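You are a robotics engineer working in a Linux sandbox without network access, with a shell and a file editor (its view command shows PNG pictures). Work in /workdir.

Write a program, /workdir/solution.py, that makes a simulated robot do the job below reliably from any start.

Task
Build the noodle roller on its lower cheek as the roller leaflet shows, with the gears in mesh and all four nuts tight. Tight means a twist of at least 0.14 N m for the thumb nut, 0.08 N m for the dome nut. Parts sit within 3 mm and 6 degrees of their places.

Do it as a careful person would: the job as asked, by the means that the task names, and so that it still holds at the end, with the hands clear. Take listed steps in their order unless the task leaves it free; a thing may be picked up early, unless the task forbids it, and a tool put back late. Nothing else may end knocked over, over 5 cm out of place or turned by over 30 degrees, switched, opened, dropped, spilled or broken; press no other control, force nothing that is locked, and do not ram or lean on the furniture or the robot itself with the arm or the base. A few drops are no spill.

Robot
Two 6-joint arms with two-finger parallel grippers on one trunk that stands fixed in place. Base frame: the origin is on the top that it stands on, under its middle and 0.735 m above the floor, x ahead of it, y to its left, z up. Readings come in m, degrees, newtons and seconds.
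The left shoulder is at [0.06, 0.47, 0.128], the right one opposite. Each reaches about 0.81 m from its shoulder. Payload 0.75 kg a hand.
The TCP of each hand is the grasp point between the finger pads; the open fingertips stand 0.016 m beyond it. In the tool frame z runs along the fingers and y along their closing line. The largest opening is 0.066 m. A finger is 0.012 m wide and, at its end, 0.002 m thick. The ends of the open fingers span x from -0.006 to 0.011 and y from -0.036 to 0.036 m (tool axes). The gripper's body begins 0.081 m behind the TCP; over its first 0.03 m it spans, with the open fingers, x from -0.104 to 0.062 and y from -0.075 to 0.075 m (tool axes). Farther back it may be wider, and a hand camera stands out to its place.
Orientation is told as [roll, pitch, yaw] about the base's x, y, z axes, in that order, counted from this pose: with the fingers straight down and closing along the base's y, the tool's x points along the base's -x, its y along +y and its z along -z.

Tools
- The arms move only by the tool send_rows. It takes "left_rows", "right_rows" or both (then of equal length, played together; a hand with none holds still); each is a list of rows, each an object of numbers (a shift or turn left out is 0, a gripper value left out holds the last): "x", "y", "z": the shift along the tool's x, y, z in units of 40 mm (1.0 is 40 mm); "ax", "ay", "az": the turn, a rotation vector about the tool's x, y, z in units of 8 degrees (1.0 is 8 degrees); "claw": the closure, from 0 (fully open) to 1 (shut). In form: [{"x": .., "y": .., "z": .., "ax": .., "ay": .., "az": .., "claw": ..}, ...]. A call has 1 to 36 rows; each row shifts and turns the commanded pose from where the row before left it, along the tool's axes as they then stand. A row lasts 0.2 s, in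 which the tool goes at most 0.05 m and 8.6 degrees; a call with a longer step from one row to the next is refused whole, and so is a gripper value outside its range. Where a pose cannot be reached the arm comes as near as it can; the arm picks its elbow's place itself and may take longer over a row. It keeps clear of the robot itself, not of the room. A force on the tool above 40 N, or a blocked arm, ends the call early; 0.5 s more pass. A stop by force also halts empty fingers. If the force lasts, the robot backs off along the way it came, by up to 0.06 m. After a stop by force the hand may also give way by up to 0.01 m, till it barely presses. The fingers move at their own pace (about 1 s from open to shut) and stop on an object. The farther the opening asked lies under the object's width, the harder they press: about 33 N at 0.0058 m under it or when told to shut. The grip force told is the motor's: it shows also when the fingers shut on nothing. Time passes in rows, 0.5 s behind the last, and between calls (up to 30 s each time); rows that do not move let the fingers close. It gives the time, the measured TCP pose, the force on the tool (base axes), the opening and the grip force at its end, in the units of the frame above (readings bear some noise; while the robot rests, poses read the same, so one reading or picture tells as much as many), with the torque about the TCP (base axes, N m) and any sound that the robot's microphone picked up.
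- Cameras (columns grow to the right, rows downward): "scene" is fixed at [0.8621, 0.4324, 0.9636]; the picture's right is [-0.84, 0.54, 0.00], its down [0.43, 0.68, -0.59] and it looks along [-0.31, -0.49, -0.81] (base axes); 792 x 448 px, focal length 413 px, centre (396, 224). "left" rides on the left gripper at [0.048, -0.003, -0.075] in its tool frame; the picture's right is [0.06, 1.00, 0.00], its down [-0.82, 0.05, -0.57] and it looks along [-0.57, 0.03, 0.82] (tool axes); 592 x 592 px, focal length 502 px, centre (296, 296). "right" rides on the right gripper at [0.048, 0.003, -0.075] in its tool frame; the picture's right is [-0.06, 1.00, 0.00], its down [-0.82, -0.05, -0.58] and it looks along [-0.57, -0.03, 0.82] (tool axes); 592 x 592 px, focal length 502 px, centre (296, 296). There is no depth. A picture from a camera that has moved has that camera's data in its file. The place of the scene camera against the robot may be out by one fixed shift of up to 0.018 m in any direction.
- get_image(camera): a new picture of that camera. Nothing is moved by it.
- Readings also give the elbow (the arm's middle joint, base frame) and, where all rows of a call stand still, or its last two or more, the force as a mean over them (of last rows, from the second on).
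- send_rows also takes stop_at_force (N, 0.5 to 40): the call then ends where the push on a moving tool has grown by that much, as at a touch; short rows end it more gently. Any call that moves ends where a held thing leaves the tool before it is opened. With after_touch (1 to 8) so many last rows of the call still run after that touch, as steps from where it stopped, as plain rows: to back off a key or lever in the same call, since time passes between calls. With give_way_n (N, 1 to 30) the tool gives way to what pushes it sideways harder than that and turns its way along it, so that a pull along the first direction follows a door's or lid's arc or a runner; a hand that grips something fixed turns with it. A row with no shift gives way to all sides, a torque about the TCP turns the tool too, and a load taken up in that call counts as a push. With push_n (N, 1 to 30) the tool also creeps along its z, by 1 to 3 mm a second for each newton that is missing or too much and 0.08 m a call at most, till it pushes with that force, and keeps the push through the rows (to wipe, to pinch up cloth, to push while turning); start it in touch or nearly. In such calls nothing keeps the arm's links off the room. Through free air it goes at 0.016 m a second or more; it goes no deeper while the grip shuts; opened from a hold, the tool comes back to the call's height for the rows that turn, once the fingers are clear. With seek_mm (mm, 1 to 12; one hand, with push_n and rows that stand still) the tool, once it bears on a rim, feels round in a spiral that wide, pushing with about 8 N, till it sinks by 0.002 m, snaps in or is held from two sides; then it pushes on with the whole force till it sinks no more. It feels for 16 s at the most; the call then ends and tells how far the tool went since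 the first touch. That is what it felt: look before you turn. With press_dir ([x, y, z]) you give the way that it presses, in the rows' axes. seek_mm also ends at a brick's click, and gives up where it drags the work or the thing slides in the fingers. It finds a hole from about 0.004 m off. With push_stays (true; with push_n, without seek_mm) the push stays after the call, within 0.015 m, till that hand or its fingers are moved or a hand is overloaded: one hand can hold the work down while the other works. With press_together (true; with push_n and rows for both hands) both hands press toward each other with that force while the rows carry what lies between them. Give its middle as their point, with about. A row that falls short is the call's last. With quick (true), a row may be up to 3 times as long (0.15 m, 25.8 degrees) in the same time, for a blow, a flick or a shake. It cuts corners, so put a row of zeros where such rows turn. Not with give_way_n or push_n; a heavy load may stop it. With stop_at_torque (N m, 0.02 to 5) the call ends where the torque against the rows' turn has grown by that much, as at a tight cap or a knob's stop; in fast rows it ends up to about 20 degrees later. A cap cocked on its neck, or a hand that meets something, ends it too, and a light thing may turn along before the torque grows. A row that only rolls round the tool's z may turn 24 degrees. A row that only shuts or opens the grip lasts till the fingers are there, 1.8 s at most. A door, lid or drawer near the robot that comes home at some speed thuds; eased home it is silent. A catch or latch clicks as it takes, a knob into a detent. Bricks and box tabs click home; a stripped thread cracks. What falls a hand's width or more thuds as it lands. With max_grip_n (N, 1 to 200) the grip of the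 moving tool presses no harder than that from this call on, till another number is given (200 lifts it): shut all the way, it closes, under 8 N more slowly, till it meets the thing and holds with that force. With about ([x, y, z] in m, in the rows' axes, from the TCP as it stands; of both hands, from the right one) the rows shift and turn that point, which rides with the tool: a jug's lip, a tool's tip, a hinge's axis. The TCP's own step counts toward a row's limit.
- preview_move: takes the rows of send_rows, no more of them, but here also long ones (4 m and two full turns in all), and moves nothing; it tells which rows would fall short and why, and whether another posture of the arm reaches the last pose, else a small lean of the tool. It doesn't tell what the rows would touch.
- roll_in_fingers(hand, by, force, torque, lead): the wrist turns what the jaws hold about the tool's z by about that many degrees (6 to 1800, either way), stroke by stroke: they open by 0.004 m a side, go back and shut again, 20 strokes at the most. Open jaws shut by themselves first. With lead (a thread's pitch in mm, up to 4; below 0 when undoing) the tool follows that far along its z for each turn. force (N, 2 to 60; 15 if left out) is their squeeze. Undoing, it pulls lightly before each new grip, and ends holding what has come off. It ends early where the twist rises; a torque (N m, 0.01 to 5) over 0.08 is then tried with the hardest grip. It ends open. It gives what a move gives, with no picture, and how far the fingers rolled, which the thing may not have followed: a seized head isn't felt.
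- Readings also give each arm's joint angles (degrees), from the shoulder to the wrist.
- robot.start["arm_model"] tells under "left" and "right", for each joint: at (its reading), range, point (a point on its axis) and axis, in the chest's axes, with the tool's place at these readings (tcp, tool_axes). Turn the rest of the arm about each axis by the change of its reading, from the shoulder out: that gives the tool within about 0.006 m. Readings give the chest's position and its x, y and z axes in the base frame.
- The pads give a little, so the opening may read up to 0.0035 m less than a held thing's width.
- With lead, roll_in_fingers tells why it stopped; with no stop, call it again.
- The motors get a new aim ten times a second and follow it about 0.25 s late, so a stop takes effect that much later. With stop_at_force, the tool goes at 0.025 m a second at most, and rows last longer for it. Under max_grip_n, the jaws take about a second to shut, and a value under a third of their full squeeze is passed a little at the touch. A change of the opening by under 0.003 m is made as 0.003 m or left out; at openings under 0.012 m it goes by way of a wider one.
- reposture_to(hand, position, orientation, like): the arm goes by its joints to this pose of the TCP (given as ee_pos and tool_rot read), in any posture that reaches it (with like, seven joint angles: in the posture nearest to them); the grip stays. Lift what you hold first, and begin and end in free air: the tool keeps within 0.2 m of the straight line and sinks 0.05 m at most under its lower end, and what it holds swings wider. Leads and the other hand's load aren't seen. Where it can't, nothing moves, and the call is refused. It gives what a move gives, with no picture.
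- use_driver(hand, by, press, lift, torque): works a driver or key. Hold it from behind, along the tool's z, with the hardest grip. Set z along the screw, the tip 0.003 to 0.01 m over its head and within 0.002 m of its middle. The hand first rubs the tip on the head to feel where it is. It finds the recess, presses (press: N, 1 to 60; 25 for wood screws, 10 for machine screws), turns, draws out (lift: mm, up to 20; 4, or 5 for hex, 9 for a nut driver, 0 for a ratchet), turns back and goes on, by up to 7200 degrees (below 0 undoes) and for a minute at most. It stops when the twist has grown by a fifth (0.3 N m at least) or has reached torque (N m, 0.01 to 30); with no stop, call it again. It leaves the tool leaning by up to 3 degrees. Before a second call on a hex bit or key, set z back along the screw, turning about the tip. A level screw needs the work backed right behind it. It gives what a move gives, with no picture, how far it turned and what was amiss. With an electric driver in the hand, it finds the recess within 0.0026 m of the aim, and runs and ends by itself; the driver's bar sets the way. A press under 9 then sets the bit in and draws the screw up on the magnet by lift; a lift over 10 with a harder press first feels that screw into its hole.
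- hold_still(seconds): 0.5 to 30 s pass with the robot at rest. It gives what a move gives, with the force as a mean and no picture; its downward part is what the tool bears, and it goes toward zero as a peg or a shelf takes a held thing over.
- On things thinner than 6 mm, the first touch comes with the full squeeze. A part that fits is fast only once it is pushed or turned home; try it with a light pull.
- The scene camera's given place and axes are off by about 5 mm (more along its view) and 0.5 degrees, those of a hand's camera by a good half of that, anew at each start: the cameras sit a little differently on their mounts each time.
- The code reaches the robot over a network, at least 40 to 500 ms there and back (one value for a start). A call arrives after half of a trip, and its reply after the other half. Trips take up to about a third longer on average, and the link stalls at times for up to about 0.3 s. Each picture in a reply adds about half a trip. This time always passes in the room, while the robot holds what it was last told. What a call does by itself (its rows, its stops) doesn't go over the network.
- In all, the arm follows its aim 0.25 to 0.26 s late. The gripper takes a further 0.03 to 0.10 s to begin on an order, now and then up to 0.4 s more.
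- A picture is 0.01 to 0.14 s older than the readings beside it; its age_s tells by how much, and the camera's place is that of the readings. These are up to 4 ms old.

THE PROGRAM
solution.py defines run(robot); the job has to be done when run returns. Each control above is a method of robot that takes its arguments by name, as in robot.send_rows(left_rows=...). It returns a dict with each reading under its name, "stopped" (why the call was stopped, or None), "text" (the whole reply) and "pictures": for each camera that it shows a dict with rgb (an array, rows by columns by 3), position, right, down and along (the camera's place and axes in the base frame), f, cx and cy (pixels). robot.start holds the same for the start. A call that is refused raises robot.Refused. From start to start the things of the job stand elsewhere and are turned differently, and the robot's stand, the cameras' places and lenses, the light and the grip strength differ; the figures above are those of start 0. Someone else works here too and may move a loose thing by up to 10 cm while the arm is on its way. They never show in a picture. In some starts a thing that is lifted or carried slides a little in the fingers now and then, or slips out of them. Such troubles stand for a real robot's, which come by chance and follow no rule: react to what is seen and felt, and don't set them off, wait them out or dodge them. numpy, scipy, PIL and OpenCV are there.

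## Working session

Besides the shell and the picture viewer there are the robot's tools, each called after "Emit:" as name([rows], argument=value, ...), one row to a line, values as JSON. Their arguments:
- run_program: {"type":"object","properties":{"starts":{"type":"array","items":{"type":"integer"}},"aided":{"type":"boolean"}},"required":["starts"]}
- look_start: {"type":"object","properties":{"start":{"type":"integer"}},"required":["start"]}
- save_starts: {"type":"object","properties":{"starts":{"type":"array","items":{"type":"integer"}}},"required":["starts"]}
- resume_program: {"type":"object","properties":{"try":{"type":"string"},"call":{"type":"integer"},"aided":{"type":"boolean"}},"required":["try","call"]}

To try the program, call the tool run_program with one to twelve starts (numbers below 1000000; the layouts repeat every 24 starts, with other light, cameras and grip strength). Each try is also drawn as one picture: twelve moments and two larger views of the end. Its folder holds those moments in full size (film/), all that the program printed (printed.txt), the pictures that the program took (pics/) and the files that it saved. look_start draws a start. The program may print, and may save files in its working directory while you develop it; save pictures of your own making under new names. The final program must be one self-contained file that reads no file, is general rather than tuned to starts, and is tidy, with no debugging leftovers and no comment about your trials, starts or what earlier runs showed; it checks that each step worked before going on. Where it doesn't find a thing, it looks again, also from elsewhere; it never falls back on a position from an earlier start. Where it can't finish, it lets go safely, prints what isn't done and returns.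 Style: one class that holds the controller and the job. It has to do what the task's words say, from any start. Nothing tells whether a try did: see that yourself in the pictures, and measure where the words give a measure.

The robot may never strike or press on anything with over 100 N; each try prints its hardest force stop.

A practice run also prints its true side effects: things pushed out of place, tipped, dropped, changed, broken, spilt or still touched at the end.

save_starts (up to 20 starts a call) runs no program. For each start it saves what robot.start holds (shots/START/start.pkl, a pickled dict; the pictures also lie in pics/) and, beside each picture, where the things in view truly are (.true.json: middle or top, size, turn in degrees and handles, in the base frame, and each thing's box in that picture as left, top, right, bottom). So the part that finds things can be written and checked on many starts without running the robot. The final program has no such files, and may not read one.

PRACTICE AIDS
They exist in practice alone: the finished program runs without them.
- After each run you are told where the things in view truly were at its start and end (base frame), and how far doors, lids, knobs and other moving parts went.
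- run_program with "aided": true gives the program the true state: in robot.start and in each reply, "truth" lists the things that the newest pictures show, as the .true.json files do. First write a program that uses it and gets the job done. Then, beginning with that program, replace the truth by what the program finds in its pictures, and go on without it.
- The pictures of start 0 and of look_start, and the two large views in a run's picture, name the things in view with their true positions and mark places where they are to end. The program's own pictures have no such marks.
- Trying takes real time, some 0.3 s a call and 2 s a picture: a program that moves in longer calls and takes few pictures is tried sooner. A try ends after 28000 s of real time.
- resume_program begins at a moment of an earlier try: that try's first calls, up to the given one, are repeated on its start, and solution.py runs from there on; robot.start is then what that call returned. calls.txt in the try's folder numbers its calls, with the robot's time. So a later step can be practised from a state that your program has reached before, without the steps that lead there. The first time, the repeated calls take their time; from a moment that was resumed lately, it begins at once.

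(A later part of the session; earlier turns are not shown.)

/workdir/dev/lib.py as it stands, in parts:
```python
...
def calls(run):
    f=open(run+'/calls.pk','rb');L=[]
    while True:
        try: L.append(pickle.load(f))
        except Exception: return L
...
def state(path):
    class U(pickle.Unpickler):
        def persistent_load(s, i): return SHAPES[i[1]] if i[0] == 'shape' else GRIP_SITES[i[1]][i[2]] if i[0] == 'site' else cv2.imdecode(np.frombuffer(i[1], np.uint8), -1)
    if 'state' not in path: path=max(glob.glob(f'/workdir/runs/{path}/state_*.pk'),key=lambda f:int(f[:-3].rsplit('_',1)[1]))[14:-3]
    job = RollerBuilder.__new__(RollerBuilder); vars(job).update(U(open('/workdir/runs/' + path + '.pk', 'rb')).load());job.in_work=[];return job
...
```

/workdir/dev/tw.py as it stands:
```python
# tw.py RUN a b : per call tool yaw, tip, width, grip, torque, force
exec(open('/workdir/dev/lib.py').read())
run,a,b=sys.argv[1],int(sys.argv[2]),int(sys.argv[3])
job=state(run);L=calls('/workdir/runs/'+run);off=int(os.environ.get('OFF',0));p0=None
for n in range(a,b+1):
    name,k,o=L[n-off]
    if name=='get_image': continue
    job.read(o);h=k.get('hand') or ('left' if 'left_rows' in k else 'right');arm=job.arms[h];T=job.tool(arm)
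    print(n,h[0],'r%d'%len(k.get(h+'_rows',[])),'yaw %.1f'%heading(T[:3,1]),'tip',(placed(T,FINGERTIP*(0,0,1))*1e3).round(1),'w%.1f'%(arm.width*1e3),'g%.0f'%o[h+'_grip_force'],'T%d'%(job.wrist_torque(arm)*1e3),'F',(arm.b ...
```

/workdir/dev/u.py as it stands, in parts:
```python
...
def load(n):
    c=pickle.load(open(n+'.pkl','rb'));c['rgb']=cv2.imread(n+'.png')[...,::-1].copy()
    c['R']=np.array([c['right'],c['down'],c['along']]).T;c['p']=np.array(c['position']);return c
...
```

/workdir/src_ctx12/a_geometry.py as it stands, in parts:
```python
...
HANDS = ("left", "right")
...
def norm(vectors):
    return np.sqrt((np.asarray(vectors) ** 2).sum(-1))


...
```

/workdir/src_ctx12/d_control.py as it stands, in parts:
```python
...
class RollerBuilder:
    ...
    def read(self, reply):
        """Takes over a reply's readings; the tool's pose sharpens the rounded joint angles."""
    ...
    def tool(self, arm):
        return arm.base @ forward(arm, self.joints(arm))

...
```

```bash
cd /workdir && cat > tmp/st4.py <<'E'
import pickle,numpy as np
R=pickle.load(open('tmp/rolls.pk','rb'))
for kind in ('thumb','dome'):
  o=[]
  for i,r in enumerate(R):
    if r['kind']==kind and r['n']==0 and r['h']>3.5 and r['lean']>=9 and R[i+5]['n']==5:
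        ref=np.median([q['w'] for q in R[i+3:i+6]])
        o.append((round(r['w']-ref,1),round(R[i+1]['w']-ref,1),round(r['s'][2],1),round(np.hypot(*r['s'][:2]),1),round(np.hypot(*R[i+1]['s'][:2]),1),int(r['lean'])))
  print(kind,'dw0 dw1 z0 xy0 xy1 lean');print(' | '.join(' '.join(str(float(x)) for x in e) for e in sorted(o)))
E
python3 tmp/st4.py | cut -c1-2600; sed -E 's/ +/ /g' runs/015_start14/log.txt | tail -30 | cut -c1-160
```

```text
thumb dw0 dw1 z0 xy0 xy1 lean
-1.8 -1.1 -4.5 9.9 3.7 10.0 | -1.8 -0.8 -2.6 4.2 5.1 21.0 | -1.7 -0.5 -4.9 8.4 1.3 10.0 | -1.7 0.0 -2.2 7.9 0.4 10.0 | -1.6 -0.7 -3.4 2.7 0.9 16.0 | -1.6 -0.6 -3.8 4.7 2.2 10.0 | -1.6 -0.3 -3.0 8.8 1.2 10.0 | -1.6 -0.3 -2.2 2.9 1.7 15.0 | -1.6 -0.1 -4.4 3.1 1.0 10.0 | -1.6 0.0 -3.2 7.4 2.6 10.0 | -1.5 -0.7 -4.9 1.5 2.4 10.0 | -1.5 0.6 -4.2 7.5 1.8 10.0 | -1.4 -0.4 -4.2 8.9 2.5 10.0 | -1.4 0.0 -2.5 5.0 1.6 10.0 | -1.3 -0.2 -1.9 2.0 2.0 36.0 | -1.3 1.0 -4.4 10.5 2.0 10.0 | -1.2 0.3 -4.4 6.6 1.9 10.0 | -1.1 -0.4 -2.3 2.7 1.9 15.0 | -1.0 -0.4 -2.7 2.9 9.3 10.0 | -0.8 -0.8 -4.3 0.4 1.0 20.0 | -0.8 -0.5 -3.3 1.3 1.8 14.0 | -0.8 -0.3 -3.7 0.5 0.9 20.0 | -0.8 0.0 -3.6 0.8 1.5 15.0 | -0.6 -1.7 -2.5 3.0 7.2 10.0 | -0.6 -0.6 -2.9 1.2 0.7 20.0 | -0.6 -0.4 -3.0 1.0 2.9 35.0 | -0.6 0.0 -3.2 1.1 1.1 11.0 | -0.6 0.2 0.2 1.8 2.5 36.0 | -0.5 -0.8 -3.5 5.1 6.6 10.0 | -0.5 -0.5 -0.6 1.1 1.1 10.0 | -0.5 0.3 -4.7 0.5 1.2 18.0 | -0.4 -0.4 -3.5 1.2 0.9 17.0 | -0.4 -0.4 -0.8 1.9 2.0 13.0 | -0.4 0.0 -0.2 0.8 0.8 10.0 | -0.4 0.4 -3.6 1.6 1.3 20.0 | -0.3 -0.3 -1.1 1.3 1.2 10.0 | -0.3 -0.3 -0.4 1.9 1.7 10.0 | -0.3 0.0 -3.5 1.6 1.7 10.0 | -0.3 0.0 -1.0 1.4 1.7 35.0 | -0.2 -1.1 -2.4 3.1 4.2 9.0 | -0.2 -0.1 -2.3 1.6 2.2 9.0 | -0.2 0.5 -1.5 1.6 1.5 28.0 | 0.0 -0.4 -4.1 1.1 0.8 18.0 | 0.0 -0.2 -1.7 1.6 1.5 10.0 | 0.0 -0.2 -0.7 2.9 3.5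 10.0 | 0.0 -0.1 2.4 1.7 1.8 10.0 | 0.0 0.0 -3.4 1.6 2.4 10.0 | 0.0 0.0 -1.6 1.0 1.0 22.0 | 0.0 0.0 -1.4 1.9 1.6 10.0 | 0.0 0.0 -1.2 1.8 0.3 10.0 | 0.0 0.0 -0.8 1.6 0.7 44.0 | 0.0 0.0 -0.6 0.7 0.9 16.0 | 0.0 0.0 0.2 1.4 1.1 10.0 | 0.0 0.0 1.9 2.4 2.5 10.0 | 0.2 -0.3 1.0 1.1 1.5 15.0 | 0.2 -0.2 -1.9 1.0 0.7 10.0 | 0.2 0.0 -0.3 3.2 3.4 10.0 | 0.2 0.0 0.2 2.0 2.5 10.0 | 0.2 0.2 1.1 2.2 1.5 10.0 | 0.2 0.3 -2.1 1.2 1.9 11.0 | 0.3 0.1 3.9 3.4 1.4 14.0 | 0.4 0.2 -1.3 3.2 2.3 10.0 | 0.4 0.4 -1.6 1.9 2.1 10.0 | 0.5 0.0 -3.6 1.3 0.2 34.0 | 0.5 0.2 -0.7 0.9 0.5 25.0 | 0.5 0.5 -2.0 0.7 1.2 10.0 | 0.6 -0.4 0.5 3.8 3.3 10.0 | 0.6 0.3 -4.4 1.0 1.3 34.0 | 0.8 0.2 -0.5 1.8 2.0 10.0 | 0.8 0.6 1.9 3.2 2.8 10.0
dome dw0 dw1 z0 xy0 xy1 lean
-0.6 -0.3 -4.4 0.2 1.2 10.0 | -0.6 0.0 -3.5 1.7 0.5 44.0 | -0.5 -0.3 -4.5 0.4 0.5 10.0 | -0.5 -0.1 -4.3 1.7 1.2 10.0 | -0.4 -0.4 -4.2 1.2 0.4 20.0 | -0.4 -0.4 -3.0 0.5 0.5 13.0 | -0.4 0.0 -3.6 1.6 1.8 18.0 | -0.4 0.0 -2.2 1.6 0.7 10.0 | -0.4 0.0 -2.1 3.8 2.2 23.0 | -0.4 0.0 -1.6 0.5 0.9 16.0 | -0.3 -0.5 -3.2 0.5 1.0 10.0 | -0.3 -0.4 -3.4 0.6 0.9 10.0 | -0.3 -0.2 -3.8 0.8 1.3 10.0 | -0.3 0.0 -2.7 1.6 1.2 10.0 | -0.2 -0.2 -2.8 0.9 0.7 10.0 | -0.2 0.0 -4.2 1.9 3.1 10.0 | -0.2 0.0 -3.6 1.1 1.4 30.0 | -0.2 0.0 -2.0 0.9 0.7 10.0 | -0.2 0.2 -3.3 2.1 1.3 17.0 | -0.1 -0.6 -3.7 2.0 4.3 27.0 | 0.0 0.0 -3.4 1.0 1.0 10.0 | 0.0 0.0 -3.3 1.7 1.0 25.0 | 0.0 0.0 -2.2 0.9 0.6 16.0 | 0.0 0.0 -0.1 1.4 1.7 37.0 | 0.3 0.0 -1.8 2.3 1.4 24.0 | 0.7 0.4 4.3 1.3 1.0 10.0 | 1.4 -2.6 3.0 2.5 1.9 10.0
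[124 161s] h 7.57 [([0.138, 0.153], 24.0, 0)]
[125 163s] roll 45 [1.68 0.41 7.16] Tz 0.100 lag -0.52 0.0254
[127 163s] see [ 0.01 -1.57 -0. 0.06 0.01 -0.11] 0.65 A [-0.05 0.06 -0.77 0.87 -0.15 0.69] O [ 0.41 -0.56 0.08] M [0.01 0.06]
[127 163s] h 7.08 [([0.138, 0.153], -20.0, 0)]
[128 166s] roll 45 [0.82 0.73 7.2 ] Tz 0.160 lag -0.65 0.0254
[130 166s] see [ 0.06 -0.92 -0. 0. -0.02 -0.17] 0.64 A [ 0.04 0.14 -0.5 0.14 0.54 0.71] O [ 0.41 -0.67 -0.14] M [0.03 0.05]
[130 166s] h 6.92 [([0.138, 0.153], -64.0, 0)]
[131 168s] roll 45 [1.37 0.85 6.58] Tz 0.120 lag -0.25 0.0254
[133 168s] see [-0. -0.92 0. -0.09 0.03 0.36] 0.62 A [ 0.01 -0. -0.9 0.53 0.37 0.73] O [ 0.09 -0.57 0.08] M [0.18 0.09]
[133 168s] h 6.89 [([0.138, 0.153], -109.0, 0)]
[134 171s] roll 45 [1.38 0.8 6.91] Tz 0.130 lag -0.76 0.0254
[136 171s] see [-0. -1.14 -0. 0.05 -0.01 -0.06] 0.66 A [ 0.06 0.11 -0.77 0.6 0.37 0.42] O [ 0.14 -0.45 -0.13] M [0.24 0.13]
[136 171s] h 7.03 [([0.138, 0.153], -153.0, 0)]
[140 173s] see [-0.17 -0.1 -0. 0.23 -0.25 -0.53] 0.57 A [ 0.02 0.11 -0.87 0.39 0.68 0.24] O [ 0.25 -0.41 -0.61] M [0.16 0.05]
[140 173s] free [-0.61 0.24 6.88] 1.5190595317661857 [([0.138, 0.153], -153.0, 0)]
[142 183s] roll -315 [ 2.59 -3.54 8.1 ] Tz -0.090 lag 0.49 0.0353
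[145 194s] roll 315 [ 3.64 -2.24 6.85] Tz 0.160 lag -0.66 0.0259
[149 195s] see [ 0.53 0.21 -0. 2.28 -0.27 2.05] 0.42 A [-0.01 0.04 0. -0.59 -0.44 0.34] O [ 0.18 -0.71 -0.27] M [ 0.16 -0.03]
[149 195s] free [ 1.82 -0.85 9.5 ] 0.4384282562346154 [([0.137, 0.152], -107.0, 0)]
[151 206s] roll -315 [ 2.83 -2.75 8.68] Tz -0.090 lag 0.55 0.0349
[154 216s] roll 315 [ 3.65 -2.42 7.83] Tz 0.090 lag -0.67 0.0252
[158 218s] see [ 0.27 -0.1 0. 1.52 -0.09 -0.39] 0.38 A [-0.01 0.04 -0.06 0.14 -1.12 0.36] O [ 0.05 -0.7 -0.36] M [0.13 0.02]
[158 218s] free [ 1.85 -0.8 7.77] 0.34831748062298384 [([0.136, 0.151], -61.0, 0)]
[160 228s] roll -315 [ 4.01 -2.78 8.16] Tz -0.090 lag 0.59 0.0353
[163 239s] roll 315 [ 4.29 -2.28 7.03] Tz 0.130 lag -0.77 0.0259
[167 241s] see [ 0.59 0.77 -0. 1.75 0.01 -0.48] 0.48 A [-0.02 0.02 -0.6 0.47 -1.59 0.4 ] O [-0.04 -0.99 -0.31] M [ 0.12 -0.01]
[167 241s] free [ 1.34 -0.6 6.79] 0.9985392277123651 [([0.134, 0.149], -14.0, 0)]
[169 251s] roll -315 [ 4.1 -2.63 7.12] Tz -0.150 lag 0.80 0.0349
[172 261s] roll 315 [ 4.25 -2.1 5.85] Tz 0.140 lag -0.57 0.0252
[172 261s] CHECK end
```

```bash
cd /workdir && cat > tmp/st5.py <<'E'
import re,glob,numpy as np
nums=lambda s:[float(x) for x in re.findall(r'-?\d+\.?\d*(?:e-?\d+)?',s)]
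H={'thumb':[],'dome':[]};E=[];M=[]
for f in sorted(glob.glob('runs/02[346]_*/log.txt')):
    L=open(f).read().split('\n')
    for i,l in enumerate(L):
        m=re.match(r'\[(\d+) (\d+)s\] (.*)',l)
        if not m: continue
        c,t=int(m[1]),m[3]
        if t.startswith('seated'): kind='dome' if 'dome' in t else 'thumb'
        if t.startswith('see'): share=nums(t)[6]
        if t.startswith('height'): H[kind].append((share,nums(t)[2],f[14:-8],c))
        if t.startswith('stroke'): k=0
        if t.startswith('on mate'): M.append(f[14:-8]+' '+t[8:])
        if t.strip().startswith('roll'):
            v=nums(t)
            if v[2]<2: E.append((f[14:-8],c,kind[0],k,v[1],v[2],v[5]))
            k+=1
for k in H:
    h=[x for x in H[k] if not(x[2]=='87' and x[3]>952)]
    print(k,len(h),np.percentile([x[0] for x in h],[0,1,5,25,50]),sorted(h)[:8],sorted(h,key=lambda x:x[1])[:6])
print([x[:2] for x in H['dome'] if x[2]=='87' and x[3]>952])
print([e for e in E if e[0]!='87']);print(M)
E
python3 tmp/st5.py | cut -c1-1800; grep -h -E "heard" runs/02[346]_*/log.txt | sed -E 's/^\[[0-9]+ [0-9]+s\] //' | cut -c1-80 | sort | uniq -c
```

```text
thumb 710 [0.31   0.47   0.51   0.5625 0.6   ] [(0.31, 11.49, '48', 660), (0.43, 1.79, '35', 449), (0.44, 4.83, '35', 435), (0.45, -0.4, '79', 666), (0.45, -0.31, '35', 558), (0.45, 2.56, '35', 635), (0.47, -0.06, '83', 472), (0.47, 2.01, '79', 655)] [(0.68, -4.2, '39', 550), (0.72, -3.05, '48', 557), (0.64, -1.71, '56', 557), (0.6, -0.96, '58', 486), (0.49, -0.72, '40', 687), (0.55, -0.65, '40', 699)]
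dome 354 [0.39   0.57   0.6165 0.67   0.71  ] [(0.39, 3.29, '77', 859), (0.49, 5.33, '77', 852), (0.52, 6.73, '90', 887), (0.57, -0.88, '83', 943), (0.57, -0.68, '84', 1079), (0.57, 5.33, '58', 1175), (0.58, 5.72, '43', 900), (0.59, -1.08, '90', 981)] [(0.75, -3.59, '31', 1036), (0.79, -1.68, '36', 1145), (0.81, -1.66, '36', 1184), (0.67, -1.64, '90', 961), (0.72, -1.33, '48', 1447), (0.69, -1.3, '52', 1044)]
[(0.34, -11.5), (0.37, -11.33), (0.31, -11.71), (0.3, -11.81), (0.44, -0.85), (0.34, -0.95), (0.37, -16.65), (0.39, -11.56), (0.47, -16.7), (0.46, -16.68), (0.33, -11.44), (0.39, -16.58), (0.39, -11.62), (0.42, -0.11), (0.34, 0.04), (0.25, -0.57), (0.41, 6.45), (0.38, -11.68), (0.49, -15.96), (0.4, -11.09), (0.31, -0.29), (0.36, 0.59), (0.44, -16.06), (0.43, -15.91), (0.33, -0.4), (0.49, -0.35), (0.43, -11.61), (0.42, -0.2), (0.39, -11.7), (0.39, -11.24), (0.54, -16.06), (0.39, -11.58), (0.38, -12.75), (0.36, -11.05), (0.38, -11.05), (0.5, -16.35), (0.34, -11.11), (0.5, -16.08), (0.29, -12.06)]
[]
['56 dome nut [  0.66  -1.8  -17.01] 0.55', '58 gear [ 0.04 -0.92 24.75] 0.78', '58 crank [ 0.96 -0.2   8.71] 0.24', '58 crank [ 0.51 -0.26 13.23] 0.73']
      2   !! send_rows ['heard: thud']
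```

```bash
cd /workdir && sed -n '1,3p;950,956p' runs/026_start87/calls.txt | cut -c1-300; grep -h "TROUBLE" runs/02[46]_*/log.txt | sed -E 's/^\[[0-9]+ [0-9]+s\] //' | cut -c1-110 | sort | uniq -c | sort -rn | head -40; cat dev/hooks.py exp/full.py dev/build.sh
```

```text
1 4.1 s send_rows
2 5.0 s reposture_to
3 9.2 s send_rows
950 1838.2 s send_rows
951 1842.2 s send_rows
952 1845.4 s send_rows
953 1847.5 s send_rows
954 1847.6 s get_image
955 1847.8 s get_image
956 1851.2 s send_rows
      5 TROUBLE no upper cheek is found within reach
      5 TROUBLE no dome nut is found within reach
      4 TROUBLE the gear is not where it was
      3 TROUBLE the dome nut is not seen on its thread
      3 TROUBLE the dome nut does not come tight
      2 TROUBLE the thumb nut is not where it was
      2 TROUBLE the right hand has come down on something
      2 TROUBLE the left arm reported: stopped in row 6 (left hand): the held thing left the tool; the commanded pose 
      2 TROUBLE the crank does not go home
      2 TROUBLE the bush is not where it was
      1 TROUBLE there is no room to turn the dome nut
      1 TROUBLE the short roller is not where it was
      1 TROUBLE the short roller does not enter
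      1 TROUBLE the right arm reported: stopped in row 4 (right hand): the held thing left the tool; the commanded pos
      1 TROUBLE the right arm finds no free way
      1 TROUBLE the long roller has shifted too far in the fingers
      1 TROUBLE the left arm reported: stopped in row 5 (left hand): the held thing left the tool; the commanded pose 
      1 TROUBLE the left arm reported: stopped in row 27 (left hand): the arm was blocked (forearm on something outsid
      1 TROUBLE the left arm reported: stopped in row 24 (left hand): the arm was blocked (forearm on something outsid
      1 TROUBLE the left arm reported: stopped in row 1 (right hand): the force on the tool passed its limit at 40 N (
      1 TROUBLE the left arm reported: stopped in row 1 (left hand): the held thing left the tool; the commanded pose 
      1 TROUBLE the left arm cannot go there
      1 TROUBLE the gear does not go home
      1 TROUBLE the fingers missed the gear
      1 TROUBLE the fingers missed the dome nut
      1 TROUBLE the fingers missed the crank
      1 TROUBLE the dome nut is not seen in the fingers
      1 TROUBLE the dome nut does not enter


# ======== DEV HOOKS ========
import pickle as _pk, time as _time, traceback as _tb, os as _os
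np.set_printoptions(linewidth=220, suppress=True, precision=2)
cv2.setNumThreads(1)
_LOG = open('log.txt', 'w', buffering=1)
CAP = 1e9; _T0 = _time.time()
import sys as _sys, contextlib as _cl
class Capped(BaseException): pass
def WHY(): return _sys.exc_info()[1] if isinstance(_sys.exc_info()[1], Trouble) else 'Error ' + _tb.format_exc()
@_cl.contextmanager
def suppress(*k):
    try: yield
    except k: LOG('TROUBLE suppressed', WHY())
class Spy:
    def __init__(s, robot, n=0):
        s.r, s.start, s.Refused, s.n, s.f, s.clock, s.truth = robot, robot.start, robot.Refused, n, open('calls.pk', 'wb'), 0, robot.start.get('truth')
        global SPY; SPY = s
        _pk.dump(('start', {}, {a: b for a, b in robot.start.items() if a != 'pictures'}), s.f)
    def __getattr__(s, name):
        def call(**k):
            if _time.time() - _T0 > CAP * 60 and not s.__dict__.get('capped'): s.capped = 1; raise Capped('cap')
            o = getattr(s.r, name)(**k); o['wall'] = _time.time() - _T0; s.n += 1; s.clock = o.get('clock', s.clock)
            if 'truth' in o and name == 'get_image': s.truth = o['truth']
            _pk.dump((name, k, {a: b for a, b in o.items() if a != 'pictures'}), s.f); s.f.flush()
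            odd = [l for l in o['text'].split('\n') if not l.startswith(('stops so far', 'hardest press', 'clock', 'left_', 'right_', 'chest', 'left joints', 'right joints'))]
            if name != 'get_image' and (odd or o['stopped']): LOG('  !!', name, odd or o['stopped'])
            return o
        return call
def LOG(*a): print(f'[{SPY.n} {SPY.clock:.0f}s]', *a, file=_LOG)
def _keep(view, name, **more):
    cv2.imwrite(name + '.jpg', view.rgb[..., ::-1], [cv2.IMWRITE_JPEG_QUALITY, 97, cv2.IMWRITE_JPEG_SAMPLING_FACTOR, cv2.IMWRITE_JPEG_SAMPLING_FACTOR_444])
    view.name = _os.path.abspath(name)
    _pk.dump({**{k: v for k, v in vars(view).items() if k not in ('rgb', 'free')}, 'free': cv2.imencode('.png', view.free)[1], 'truth': SPY.truth, **more}, open(name + '.pk', 'wb'))
_snapshot = RollerBuilder.snapshot
def _snap(self, arm):
    view = _snapshot(self, arm)
    _os.makedirs('v', exist_ok=True)
    light = Record(**{**vars(view), 'arm': Record(**{**vars(arm), 'held': None, 'sightings': None})})
    _keep(light, f'v/{SPY.n:04d}', parts=[{k: v for k, v in vars(p).items() if k not in ('shape', 'holder', 'seat', 'mate', 'site')} | {'held': bool(p.holder)} for p in self.parts], fixtures=self.fixtures[len(FIXTURES):], base=self.base)
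    view.name = light.name
    return view
RollerBuilder.snapshot = _snap

def CHECK(job, name):
    r = job.robot; job.robot = None; job.stances = {}; V = job.views, job.scene
    if name != 'surveyed': job.views, job.scene = [], None
    job.reply = {a: b for a, b in job.reply.items() if a != 'pictures'}
    class P(_pk.Pickler):
        def persistent_id(s, o):
            for k, sh in SHAPES.items():
                if o is sh: return ('shape', k)
            if isinstance(o, Record) and hasattr(o, 'blindness'): return ('site', *next((k, i) for k, l in GRIP_SITES.items() for i, s in enumerate(l) if s is o))
            if isinstance(o, np.ndarray) and o.dtype == np.uint8 and o.size > 1e5:
                return ('img', cv2.imencode('.jpg' if o.ndim == 3 else '.png', o, [cv2.IMWRITE_JPEG_QUALITY, 97, cv2.IMWRITE_JPEG_SAMPLING_FACTOR, cv2.IMWRITE_JPEG_SAMPLING_FACTOR_444] if o.ndim == 3 else [])[1].tobytes())
    with open(f'state_{SPY.n}.pk', 'wb') as f: P(f).dump(vars(job))
    job.robot = r; job.views, job.scene = V; LOG('CHECK', name)
def RESUME(robot, path):
    class U(_pk.Unpickler):
        def persistent_load(s, i): return SHAPES[i[1]] if i[0] == 'shape' else GRIP_SITES[i[1]][i[2]] if i[0] == 'site' else cv2.imdecode(np.frombuffer(i[1], np.uint8), -1)
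    job = RollerBuilder.__new__(RollerBuilder); vars(job).update(U(open('/workdir/runs/' + path + '.pk', 'rb')).load())
    job.robot = Spy(robot, int(path.rsplit('_', 1)[1])); old = [a.told for a in job.arms.values()]
    if 'left_ee_pos' in robot.start: job.read(robot.start)
    LOG('resumed', np.array([a.told for a in job.arms.values()]) - old)
    return job
_log0 = LOG
def LOG(*a, quiet=None):
    if a: _log0(*a)
def DIFF(pivot, a, b): return untwist(inverse(pivot) @ a @ inverse(b) @ pivot) * np.repeat([57.3, 1e3], 3)
START = int(_os.getcwd().rsplit('start', 1)[1]) if 'start' in _os.getcwd() else -1
CAP = 215
RES = {}
def run(robot):
    try:
        if START in RES: job = RESUME(robot, RES[START]); job.in_work = []
        else:
            job = RollerBuilder(Spy(robot)); job.find_bench()
            for arm in job.arms.values(): job.survey(arm)
            job.detect(job.views); LOG(job.missing())
        job.build()
        LOG('DONE')
    except (Exception, Capped): LOG(_tb.format_exc())
    CHECK(job, 'end'); job.withdraw()
#!/bin/bash
# build.sh [experiment.py]  -> solution.py (without argument: the final file, LOG lines stripped)
cd /workdir
if [ -n "$1" ]; then cat src/*.py dev/hooks.py "$1" > solution.py; else cat src/*.py | grep -v '^ *LOG(' > solution.py; fi
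python3 -m py_compile solution.py && wc -l solution.py
```

```bash
cd /workdir && grep -E '^\[(9[89][0-9]|10[0-2][0-9]) ' runs/026_start86/log.txt | sed -E 's/ +/ /g' | cut -c1-230 | head -40; export OMP_NUM_THREADS=1; timeout 300 python3 dev/tw.py 026_start86 996 1009
```

```text
[980 2036s] twist 159 - 90 w20.7 [-0. -0.19 0.06]
[981 2038s] twist 139 - 90 w20.7 [-0.02 -0.21 0.07]
[982 2038s] twist 139 - 90 w20.7 [-0.11 -0.34 0.24]
[983 2040s] twist 127 - 90 w20.7 [-0.12 -0.41 0.21]
[984 2040s] twist 181 - 90 w20.7 [-0.25 -0.43 0.18]
[985 2042s] twist 190 - 90 w20.7 [-0.2 -0.45 0.09]
[986 2042s] twist 197 - 90 w20.7 [-0.27 -0.52 0.06]
[987 2044s] twist 181 - 90 w20.7 [-0.18 -0.45 0.04]
[988 2044s] twist 172 - 90 w20.7 [-0.27 -0.54 0.05]
[989 2045s] twist 173 - 90 w20.7 [-0.41 -0.61 0.17]
[996 2058s] stroke -24 24 bite 8.5 q3 55 rise 0.3
[998 2061s] twist 135 - 90 w20.7 [ 0.24 -0.25 -0.02]
[999 2062s] twist 168 - 90 w20.7 [ 0.28 -0.33 0. ]
[1000 2063s] twist 190 - 90 w20.7 [ 0.33 -0.4 -0.04]
[1001 2065s] twist 172 - 90 w20.4 [ 0.3 -0.43 -0.08]
[1002 2066s] twist 210 - 90 w20.4 [ 0.03 -0.69 -0.24]
[1003 2067s] twist 127 - 90 w20.7 [ 0.05 -0.85 -0.17]
[1004 2068s] twist 194 - 90 w20.4 [-0.09 -0.68 -0.19]
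[1005 2069s] !! send_rows ['stopped in row 1 (right hand): the force on the tool passed its limit at 40 N (the readings are from after the stop); the commanded pose is now the measured one']
[1005 2069s] TROUBLE the left arm reported: stopped in row 1 (right hand): the force on the tool passed its limit at 40 N (the readings are from after the stop); the commanded pose is now the measured one
[1009 2074s] aside None 22.92529749229017
[1009 2074s] screw left 4 c22
[1015 2106s] see [ 0.02 0.11 -0. 0.22 -0.47 -0.12] 0.73 A [ 0.1 -0.03 -0.69 -0.81 -2.01 -0.67] O [-0.62 -0.37 -0.3 ] M [0.36 0.03]
[1015 2106s] height [-0.81 -0.48 -0.8 ] was 0.0
[1025 2120s] see [-0.09 0.01 0. -0.11 0.02 0.26] 0.70 A [-0.01 -0.09 -0.71 -0.27 -1.99 -0.43] O [ 0.56 -0.1 0.27] M [-0. 0.]
[1025 2120s] height [-1.22 -0.13 -0.35] was 0.0
996 l r4 yaw 44.1 tip [  0.7  10.4 166.8] w28.8 g0 T-87 F [-7. 10. -4.] t2058
997 l r1 yaw 44.0 tip [  0.9  10.  167. ] w20.7 g32 T-67 F [-7. 11.  1.] t2060
998 l r1 yaw 39.3 tip [  0.9   9.6 166.9] w20.7 g32 T135 F [ 7. -9.  6.] t2061
999 l r1 yaw 34.5 tip [  0.8   9.5 167. ] w20.7 g32 T168 F [ 3. -2.  1.] t2062
1000 l r1 yaw 30.1 tip [  0.6   9.3 166.9] w20.7 g32 T190 F [ 5. -6.  4.] t2063
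1001 l r1 yaw 25.2 tip [  0.4   9.3 166.9] w20.4 g32 T172 F [ 2. -3.  2.] t2065
1002 l r1 yaw 20.8 tip [ -0.1   9.  166.7] w20.4 g32 T210 F [ 3. -3.  3.] t2066
1003 l r1 yaw 16.0 tip [ -0.3   8.8 166.8] w20.7 g32 T127 F [ 7. -8.  6.] t2067
1004 l r1 yaw 11.4 tip [ -0.6   9.  166.7] w20.4 g32 T194 F [ 3. -4.  4.] t2068
1005 l r1 yaw 7.2 tip [ -1.3   9.1 166.9] w20.4 g32 T-142 F [-1.  3. -0.] t2069
1006 l r1 yaw 7.4 tip [ -1.3   9.2 166.9] w27.6 g0 T-76 F [-0.  2. -1.] t2070
1007 l r0 yaw 7.4 tip [ -1.9  10.  167.6] w27.6 g0 T30 F [-1.  1. -2.] t2071
1008 r r1 yaw 2.0 tip [-46.6  -6.7 177.4] w20.7 g0 T0 F [ 1.  1. -0.] t2072
1009 r r0 yaw 2.0 tip [-46.7  -6.7 177.2] w20.7 g0 T-11 F [ 2.  1. -3.] t2074
```

```bash
cd /workdir && export OMP_NUM_THREADS=1; cat > tmp/ff.py <<'E'
exec(open('/workdir/dev/lib.py').read())
import glob
L=calls('/workdir/runs/026_start86');job=state('026_start86')
for n in list(range(900,1004,6))+[1003,1004,1005]:
    name,k,o=L[n]
    if name=='get_image': continue
    job.read(o);arm=job.arms['right']
    print(n,np.round(o['right_ft_force']),np.round(o['right_torque'],2),(job.tool(arm)[:3,3]*1e3).round(1),arm.told.round(0),o['right_grip_force'])
for d in sorted(glob.glob('/workdir/runs/026_*')):
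    L=calls(d);m=[(norm(o[h+'_ft_force']),n,h[0],round(o[h+'_joint angles'][3])) for n,(a,k,o) in enumerate(L) if 'left_ft_force' in o for h in HANDS]
    print(d[-2:],[(int(a),*b) for a,*b in sorted(m)[-3:]], [l for l in L[-1][2]['text'].split('\n') if 'hardest' in l or 'stops so' in l])
E
timeout 400 python3 tmp/ff.py | cut -c1-260; grep -E 'twist|stroke -2|stroke -1|height' runs/026_start86/log.txt | awk -F'[][ ]+' '$2>930' | sed -E 's/^\[([0-9]+) [0-9]+s\] +twist ([-0-9]+) - ([0-9]+).*/\2/; s/^\[([0-9]+) [0-9]+s\] +stroke.*/| \1:/; s/.*height.*/H/' | tr '\n' ' '
```

```text
900 [-7. -6.  2.] [-0.02 -0.08 -0.17] [-48.6 -24.5 177.5] [ 43.  30.  91. 106.  59.  55.] 0.0
906 [-2. -1. -1.] [ 0.06 -0.08  0.03] [-47.2 -23.7 177.6] [ 43.  31.  91. 107.  59.  54.] 9.7
912 [-1. -2. -0.] [ 0.05 -0.1   0.03] [-47.2 -23.6 177.7] [ 43.  31.  91. 107.  59.  54.] 9.9
918 [ 1.  1. -1.] [-0.02 -0.06 -0.05] [-47.  -23.9 177.7] [ 43.  31.  91. 107.  59.  54.] 10.0
924 [ 0.  2. -0.] [ 0.01 -0.11  0.  ] [-46.9 -23.9 177.7] [ 43.  31.  91. 107.  59.  54.] 10.1
930 [ 1.  1. -0.] [ 0.08 -0.03  0.02] [-46.5 -24.3 177.8] [ 43.  31.  91. 107.  59.  54.] 9.4
936 [ 1.  1. -1.] [ 0.02 -0.07 -0.06] [-46.4 -24.2 177.8] [ 43.  31.  91. 107.  59.  54.] 9.6
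942 [ 2.  2. -1.] [ 0.01 -0.09 -0.04] [-46.2 -24.2 177.8] [ 43.  31.  91. 107.  59.  54.] 10.1
948 [ 2.  0. -1.] [ 0.03 -0.1   0.01] [-46.3 -24.  177.8] [ 43.  31.  91. 107.  59.  54.] 10.0
954 [ 2.  2. -1.] [ 0.02 -0.14  0.09] [-46.1 -24.1 177.8] [ 43.  31.  91. 107.  59.  54.] 9.5
960 [ 2.  2. -0.] [-0.07 -0.14 -0.06] [-46.1 -24.  178.2] [ 43.  31.  91. 107.  59.  54.] 10.0
966 [ 1.  1. -0.] [-0.04 -0.14  0.02] [-46.  -24.  178.3] [ 43.  31.  91. 107.  59.  54.] 9.8
972 [ 2.  1. -0.] [-0.05 -0.11  0.05] [-46.1 -23.8 178.5] [ 43.  31.  91. 107.  59.  54.] 9.9
978 [1. 1. 1.] [-0.04 -0.12 -0.03] [-46.2 -23.7 178.5] [ 43.  31.  91. 107.  59.  54.] 10.1
984 [1. 2. 0.] [-0.03 -0.15  0.01] [-46.2 -23.7 178.6] [ 43.  31.  91. 107.  59.  54.] 9.6
990 [1. 2. 0.] [-0.01 -0.08  0.1 ] [-46.3 -23.5 178.8] [ 43.  31.  91. 107.  59.  54.] 9.6
996 [ 1.  2. -0.] [-0.06 -0.08 -0.04] [-46.2 -23.5 178.8] [ 43.  31.  91. 107.  59.  54.] 9.7
1002 [ 1.  2. -1.] [0.07 0.01 0.01] [-46.4 -23.3 178.9] [ 43.  31.  91. 107.  59.  55.] 10.3
1003 [ 1.  2. -0.] [0.09 0.03 0.05] [-46.4 -23.3 178.9] [ 43.  31.  91. 107.  59.  55.] 9.3
1004 [ 1.  3. -0.] [0.08 0.   0.09] [-46.5 -23.2 178.9] [ 43.  31.  91. 107.  59.  55.] 9.5
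1005 [ 2.  1. -1.] [-0.03 -0.01  0.14] [-46.3 -23.1 179. ] [ 43.  31.  91. 107.  59.  55.] 9.6
73 [(20, 714, 'l', 34), (20, 664, 'l', 39), (21, 762, 'l', 30)] []
75 [(19, 449, 'l', 37), (20, 467, 'l', 36), (21, 741, 'l', 39)] []
77 [(19, 902, 'r', 34), (20, 904, 'r', 42), (20, 893, 'r', 34)] []
79 [(17, 194, 'r', 50), (17, 438, 'l', 33), (17, 430, 'l', 30)] []
81 [(22, 955, 'r', 34), (23, 482, 'r', 33), (23, 623, 'r', 37)] []
83 [(19, 875, 'r', 32), (20, 925, 'r', 33), (24, 286, 'r', 63)] []
84 [(22, 1103, 'l', 36), (23, 603, 'l', 38), (23, 604, 'l', 42)] []
86 [(18, 213, 'r', 48), (18, 76, 'r', 34), (19, 192, 'r', 48)] ['stops so far: 1, the hardest at 40 N']
87 [(19, 1066, 'r', 37), (19, 1153, 'r', 35), (19, 1181, 'r', 34)] []
88 [(20, 122, 'l', 33), (20, 125, 'l', 32), (21, 559, 'l', 33)] []
89 [(17, 610, 'l', 36), (18, 823, 'r', 35), (18, 824, 'r', 33)] []
90 [(20, 751, 'r', 35), (20, 750, 'r', 35), (20, 978, 'r', 36)] []
H H H | 962: 153 185 116 140 128 178 127 176 | 978: 159 139 139 127 181 190 197 181 172 173 | 996: 135 168 190 172 210 127 194 H H H | 1040: 278 294 247 287 H H H H H H H H H H 
```

```bash
cd /workdir && cat > tmp/tt.py <<'E'
import re,glob,sys,numpy as np
nums=lambda s:[float(x) for x in re.findall(r'-?\d+\.?\d*(?:e-?\d+)?',s)]
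want=sys.argv[2]
for f in sorted(glob.glob('runs/%s*/log.txt'%sys.argv[1])):
    o='';T=[];kind=None
    for l in open(f):
        m=re.match(r'\[(\d+) (\d+)s\] +(.*)',l)
        if not m: continue
        c,t=int(m[1]),m[3]
        if t.startswith('seated'): kind='dome' if 'dome' in t else 'thumb' if 'thumb' in t else None
        if kind!=want: continue
        if t.startswith('screw '): o+='\n  L%d '%nums(t)[0]
        if t.startswith('roll'): T.append(nums(t)[0])
        if t.startswith('height'):
            h=nums(t)[2]
            if T and h<2: o+='(%dx%d..%d) '%(len(T),np.median(T),T[-1])
            T=[]
            if h<2: o+='h%.1f '%h
        if t.startswith('stroke'): b=nums(t)[2];new=1
        if t.startswith('twist'):
            v=nums(t)
            if new: o+='|b%g d%d w%.1f: '%(b,v[1],v[2]);new=0
            o+='%d '%v[0]
    print(f[14:-8],re.sub(r'(h-?\d+\.\d ){3,}','hh ',o)[:int(sys.argv[3])])
E
python3 tmp/tt.py '02[46]_' dome 420
```

```text
43 
  L10 (11x103..113) h-0.3 |b8.5 d90 w20.7: 111 109 142 136 119 82 152 |b8.5 d90 w20.3: 196 95 175 157 170 168 139 141 |b8.5 d90 w20.9: 165 167 141 158 176 180 194 188 156 172 |b8.5 d90 w20.5: 208 210 186 200 196 193 208 239 hh 
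44 
  L13 (15x96..122) h-0.4 |b7 d90 w20.7: 154 178 171 205 256 210 |b7 d90 w20.7: 215 235 234 208 222 239 hh 
45 
46 
47 
  L25 (16x165..189) h1.9 (9x146..133) h1.1 (1x183..183) h0.6 (5x159..159) h0.8 (10x134..174) h-0.2 |b5.5 d94 w20.9: 27 30 65 167 |b5.5 d94 w20.9: 131 22 180 187 |b5.5 d94 w20.9: 2 98 96 46 167 |b5.5 d94 w20.9: 44 98 194 74 167 (3x140..157) h-0.8 |b5.5 d93 w20.5: 61 166 111 155 243 |b5.5 d93 w20.3: 133 121 146 111 138 |b5.5 d93 w20.5: 116 158 195 271 245 |b5.5 d93 w20.5: 210 202 197 222 286 h-1.1 h-1.1 
48 
  L27 (16x126..34) h0.1 |b7 d91 w20.7: 104 86 22 -16 |b7 d91 w20.6: 180 72 82 -7 |b7 d91 w20.6: 103 23 86 96 |b7 d91 w20.6: 164 49 119 43 (2x153..140) h-0.6 |b7 d93 w20.6: 16 38 38 78 |b7 d93 w20.6: 56 58 64 102 |b7 d93 w20.6: 73 23 1 -14 |b7 d93 w20.6: 70 82 79 52 (2x164..171) h-1.3 |b7 d104 w20.6: 148 65 59 46 |b7 d104 w20.6: 142 100 82 17 |b7 d104 w20.6: 180 136 152 4 37 |b7 d104 w20.7: 147 128 151 -51 (1x55..55)
50 
  L44 
  L32 (16x133..79) h1.5 (13x111..126) h0.6 (16x122..155) h0.1 |b5.5 d90 w20.9: 82 51 112 |b5.5 d90 w20.9: 47 35 31 |b5.5 d90 w20.6: 18 28 65 |b5.5 d90 w20.6: 11 61 88 (6x152..156) h-0.6 |b5.5 d92 w20.9: 92 42 70 |b5.5 d92 w20.9: 39 132 78 |b5.5 d92 w20.6: 68 64 163 |b5.5 d92 w20.6: 81 180 211 101 (5x207..207) h-0.7 |b5.5 d95 w20.9: 89 85 186 183 180 |b5.5 d95 w20.9: 120 168 114 70 184 |b5.5 d95 w20.6: 115 225
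52 
  L10 (12x109..139) h-0.4 |b8.5 d90 w20.6: 81 97 96 114 82 157 |b8.5 d90 w20.8: 145 190 153 207 205 226 178 229 243 |b8.5 d90 w20.6: 206 195 210 245 216 200 191 197 245 hh 
54 
  L18 (13x110..101) h1.3 (7x109..118) h-0.4 |b7 d90 w20.7: 55 36 100 71 |b7 d90 w20.7: 59 128 69 75 |b7 d90 w20.5: 121 94 91 133 |b7 d90 w20.5: 102 136 143 106 171 (2x178..197) h-0.5 |b7 d90 w20.7: 134 134 160 162 151 184 |b7 d90 w20.5: 149 146 249 176 152 201 |b7 d90 w20.5: 191 231 201 201 218 241 |b7 d90 w20.7: 239 266 hh 
56 
58 
  L7 (10x118..130) h-0.4 |b8.5 d90 w20.7: 105 156 117 107 140 131 132 |b8.5 d90 w20.7: 112 178 165 170 152 108 147 105 102 |b8.5 d90 w20.7: 107 143 155 126 148 174 143 139 |b8.5 d90 w20.4: 139 146 208 156 178 152 153 178 173 158 (2x158..164) h-1.0 |b8.5 d90 w20.4: 212 235 232 248 279 240 hh 
61 
  L10 (12x117..129) h1.2 (6x120..134) h-0.1 |b7 d88 w20.5: 161 112 156 145 148 102 151 |b7 d88 w20.9: 146 58 122 139 128 146 |b7 d88 w20.8: 164 200 165 160 150 158 114 160 200 |b7 d88 w20.6: 161 195 181 224 201 230 174 178 221 (2x101..99) h-0.4 |b7 d89 w20.9: 222 242 h-0.4 h-0.5 
73 
  L30 (16x152..193) h0.6 (5x132..211) h0.1 |b5.5 d90 w21.0: 62 44 73 47 |b5.5 d90 w20.8: 32 101 66 73 |b5.5 d90 w20.8: 80 66 39 104 |b5.5 d90 w20.6: 64 41 60 144 (3x191..183) h-0.7 |b5.5 d90 w20.8: 150 123 88 128 164 |b5.5 d90 w20.6: 142 139 204 193 222 130 |b5.5 d90 w20.6: 156 134 162 213 206 204 |b5.5 d90 w20.8: 163 181 222 250 237 hh 
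75 
  L16 (9x96..78) h-0.1 (2x115..123) h-0.1 |b7 d90 w20.6: 115 75 84 |b7 d90 w20.4: 124 70 43 |b7 d90 w20.4: 91 60 50 |b7 d90 w20.8: 94 82 28 (2x106..120) h0.1 |b7 d90 w20.8: 73 51 43 56 |b7 d90 w20.6: 42 44 0 52 |b7 d90 w20.6: 59 60 53 42 |b7 d90 w20.4: 29 92 59 32 (2x116..106) h-0.2 |b7 d90 w20.8: 119 71 57 119 |b7 d90 w20.8: 126 71 68 101 |b7 d90 w20.6: 83 61 92 71 |b7 d90 w20.4: 100 75 65 75 (2x125..133) h-1.0 |b7
77 
  L20 (13x130..97) h1.5 (2x89..84) h1.1 h0.6 (11x121..85) h-0.7 (2x172..149) h-0.8 |b7 d88 w21.0: 146 168 164 131 212 |b7 d88 w20.6: 176 128 239 199 192 211 |b7 d88 w20.6: 181 213 243 254 241 hh 
79 
  L10 (8x130..156) h1.4 (7x124..119) h-0.3 |b7 d89 w20.8: 142 182 152 169 199 177 219 |b7 d89 w20.6: 222 184 194 198 252 233 228 238 |b7 d89 w20.5: 186 243 253 h-0.7 h-0.8 
81 
  L16 (12x127..113) h1.3 (7x141..150) h-0.6 |b7 d90 w20.5: 131 148 97 134 214 |b7 d90 w20.5: 182 157 190 211 122 162 207 |b7 d90 w20.5: 166 212 154 246 194 190 204 |b7 d90 w20.5: 245 185 178 217 209 135 262 (2x38..32) h-0.8 |b7 d91 w20.5: 281 235 294 h-0.8 h-0.9 
83 
  L10 (11x132..123) h-0.9 |b7 d90 w20.4: 107 102 95 112 65 |b7 d90 w20.7: 98 116 109 113 113 |b7 d90 w20.7: 81 126 106 119 145 |b7 d90 w20.4: 213 126 111 129 79 145 (2x175..185) h-0.8 |b7 d90 w20.4: 135 144 185 178 210 212 218 |b7 d90 w20.6: 150 168 205 187 159 153 219 230 |b7 d90 w20.7: 201 184 247 274 hh 
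84 
  L24 
  L24 (6x151..166) h1.1 (5x130..130) h-0.7 |b5.5 d93 w20.5: 72 66 95 77 |b5.5 d93 w20.5: 47 58 50 125 |b5.5 d93 w20.5: 62 94 98 78 |b5.5 d93 w20.5: 61 62 84 146 (2x132..162) h-0.8 |b5.5 d91 w20.5: 102 90 64 147 |b5.5 d91 w20.5: 120 196 177 171 208 |b5.5 d91 w20.5: 99 178 227 235 228 235 |b5.5 d91 w20.5: 169 237 303 hh 
86 
  L4 (10x126..163) h-0.6 |b8.5 d90 w20.7: 153 185 116 140 128 178 127 176 |b8.5 d90 w20.7: 159 139 139 127 181 190 197 181 172 173 |b8.5 d90 w20.7: 135 168 190 172 210 127 194 
  L4 h-0.8 h-0.3 (2x130..155) h-0.1 |b8.5 d90 w20.7: 278 294 247 287 hh 
87 
  L10 (2x80..91) h-11.5 (1x84..84) h-11.3 (2x73..66) h-11.7 (2x74..80) h-11.8 
  L10 h-0.8 h-0.9 (1x80..80) h-16.6 (2x81..82) h-11.6 (2x107..104) h-16.7 (1x67..67) h-16.7 (2x96..115) h-11.4 (2x123..123) h-16.6 (1x112..112) h-11.6 
  L10 h-0.1 h0.0 (1x81..81) h-0.6 
  L10 h-11.7 (1x104..104) h-16.0 (1x94..94) h-11.1 (2x97..98) h-0.3 (1x71..71) h0.6 (1x60..60) h-16.1 (1x108..108) h-15.9 (1x84..84) h-0.4 
  L10 h-0.3 h
88 
  L17 (13x123..132) h1.6 (3x121..121) h1.0 (5x145..145) h-0.1 |b7 d90 w20.8: 131 168 207 128 188 |b7 d90 w20.6: 196 122 140 148 136 210 |b7 d90 w20.4: 174 138 209 192 195 305 |b7 d90 w20.6: 149 163 255 286 h-0.9 h-0.9 
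89 
  L10 (14x113..147) h-0.2 (2x97..116) h-0.6 |b8.5 d89 w20.4: 201 205 248 250 292 201 251 h-0.3 h-0.3 
90 
  L10 (11x124..114) h-0.9 |b8.5 d90 w21.1: 188 164 200 203 217 |b8.5 d90 w20.8: 172 151 147 181 161 189 |b8.5 d90 w20.8: 134 154 167 154 176 180 |b8.5 d90 w21.1: 185 145 165 129 182 146 (2x108..84) h-1.6 |b8.5 d90 w21.1: 207 183 150 114 138 199 |b8.5 d90 w20.8: 199 172 165 175 205 hh 
```

```bash
cd /workdir && python3 tmp/tt.py '026_' thumb 3000 | sed -E 's/\([0-9]+x[-0-9]+\.\.[-0-9]+\) //g; s/h-?[0-9]\.[0-9] //g; s/\|b[0-9.]+ d[0-9]+ w[0-9.]+:/|/g' | cut -c1-200
```

```text
73 
  L36 | 171 6 7 136 | 87 16 114 15 | 103 33 28 -25 | 171 29 191 159 | 206 183 148 195 227 251 | 325 402 
  L15 | 143 278 337 388 
  L10 | 124 118 73 83 163 89 | 140 105 149 100 98 141 | 161 154 154 145 161 73 | 180 196 294 376 405 
75 
  L35 | -22 -37 58 | -31 95 81 | 20 108 99 | 122 338 138 | 305 267 313 256 258 
  L10 | 462 428 335 
  L0 | 264 194 300 416 
77 
  L16 | 227 321 406 
  L10 | 393 377 302 234 257 448 
  L3 | 199 365 475 
79 
  L14 | 384 386 310 
  L0 | 230 390 501 
  L10 | 294 192 337 420 
81 
  L15 | 321 450 426 
  L18 | 309 394 412 
  L0 | 310 420 472 
83 
  L10 | 264 419 458 
  L7 | 461 444 581 
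  L0 | 399 460 560 
84 
  L34 | 91 472 549 
  L10 | 396 287 224 265 362 447 
  L10 | 336 219 359 378 
86 
  L10 | 260 288 290 262 347 303 428 
  L0 | 459 486 480 
  L10 | 402 256 420 473 
87 
  L36 | 144 0 121 | 97 194 182 264 | 135 184 341 374 
  L10 | 344 401 498 
  L0 | 232 243 279 350 401 
88 
  L20 | 206 310 398 
  L6 | 296 468 533 
  L10 | 372 283 389 452 
89 
  L10 | 346 424 384 
  L0 | 375 421 338 
  L10 | 233 281 364 435 
90 
  L10 | 477 548 572 
  L10 | 165 340 411 
  L0 | 451 353 293 175 292 443 
```

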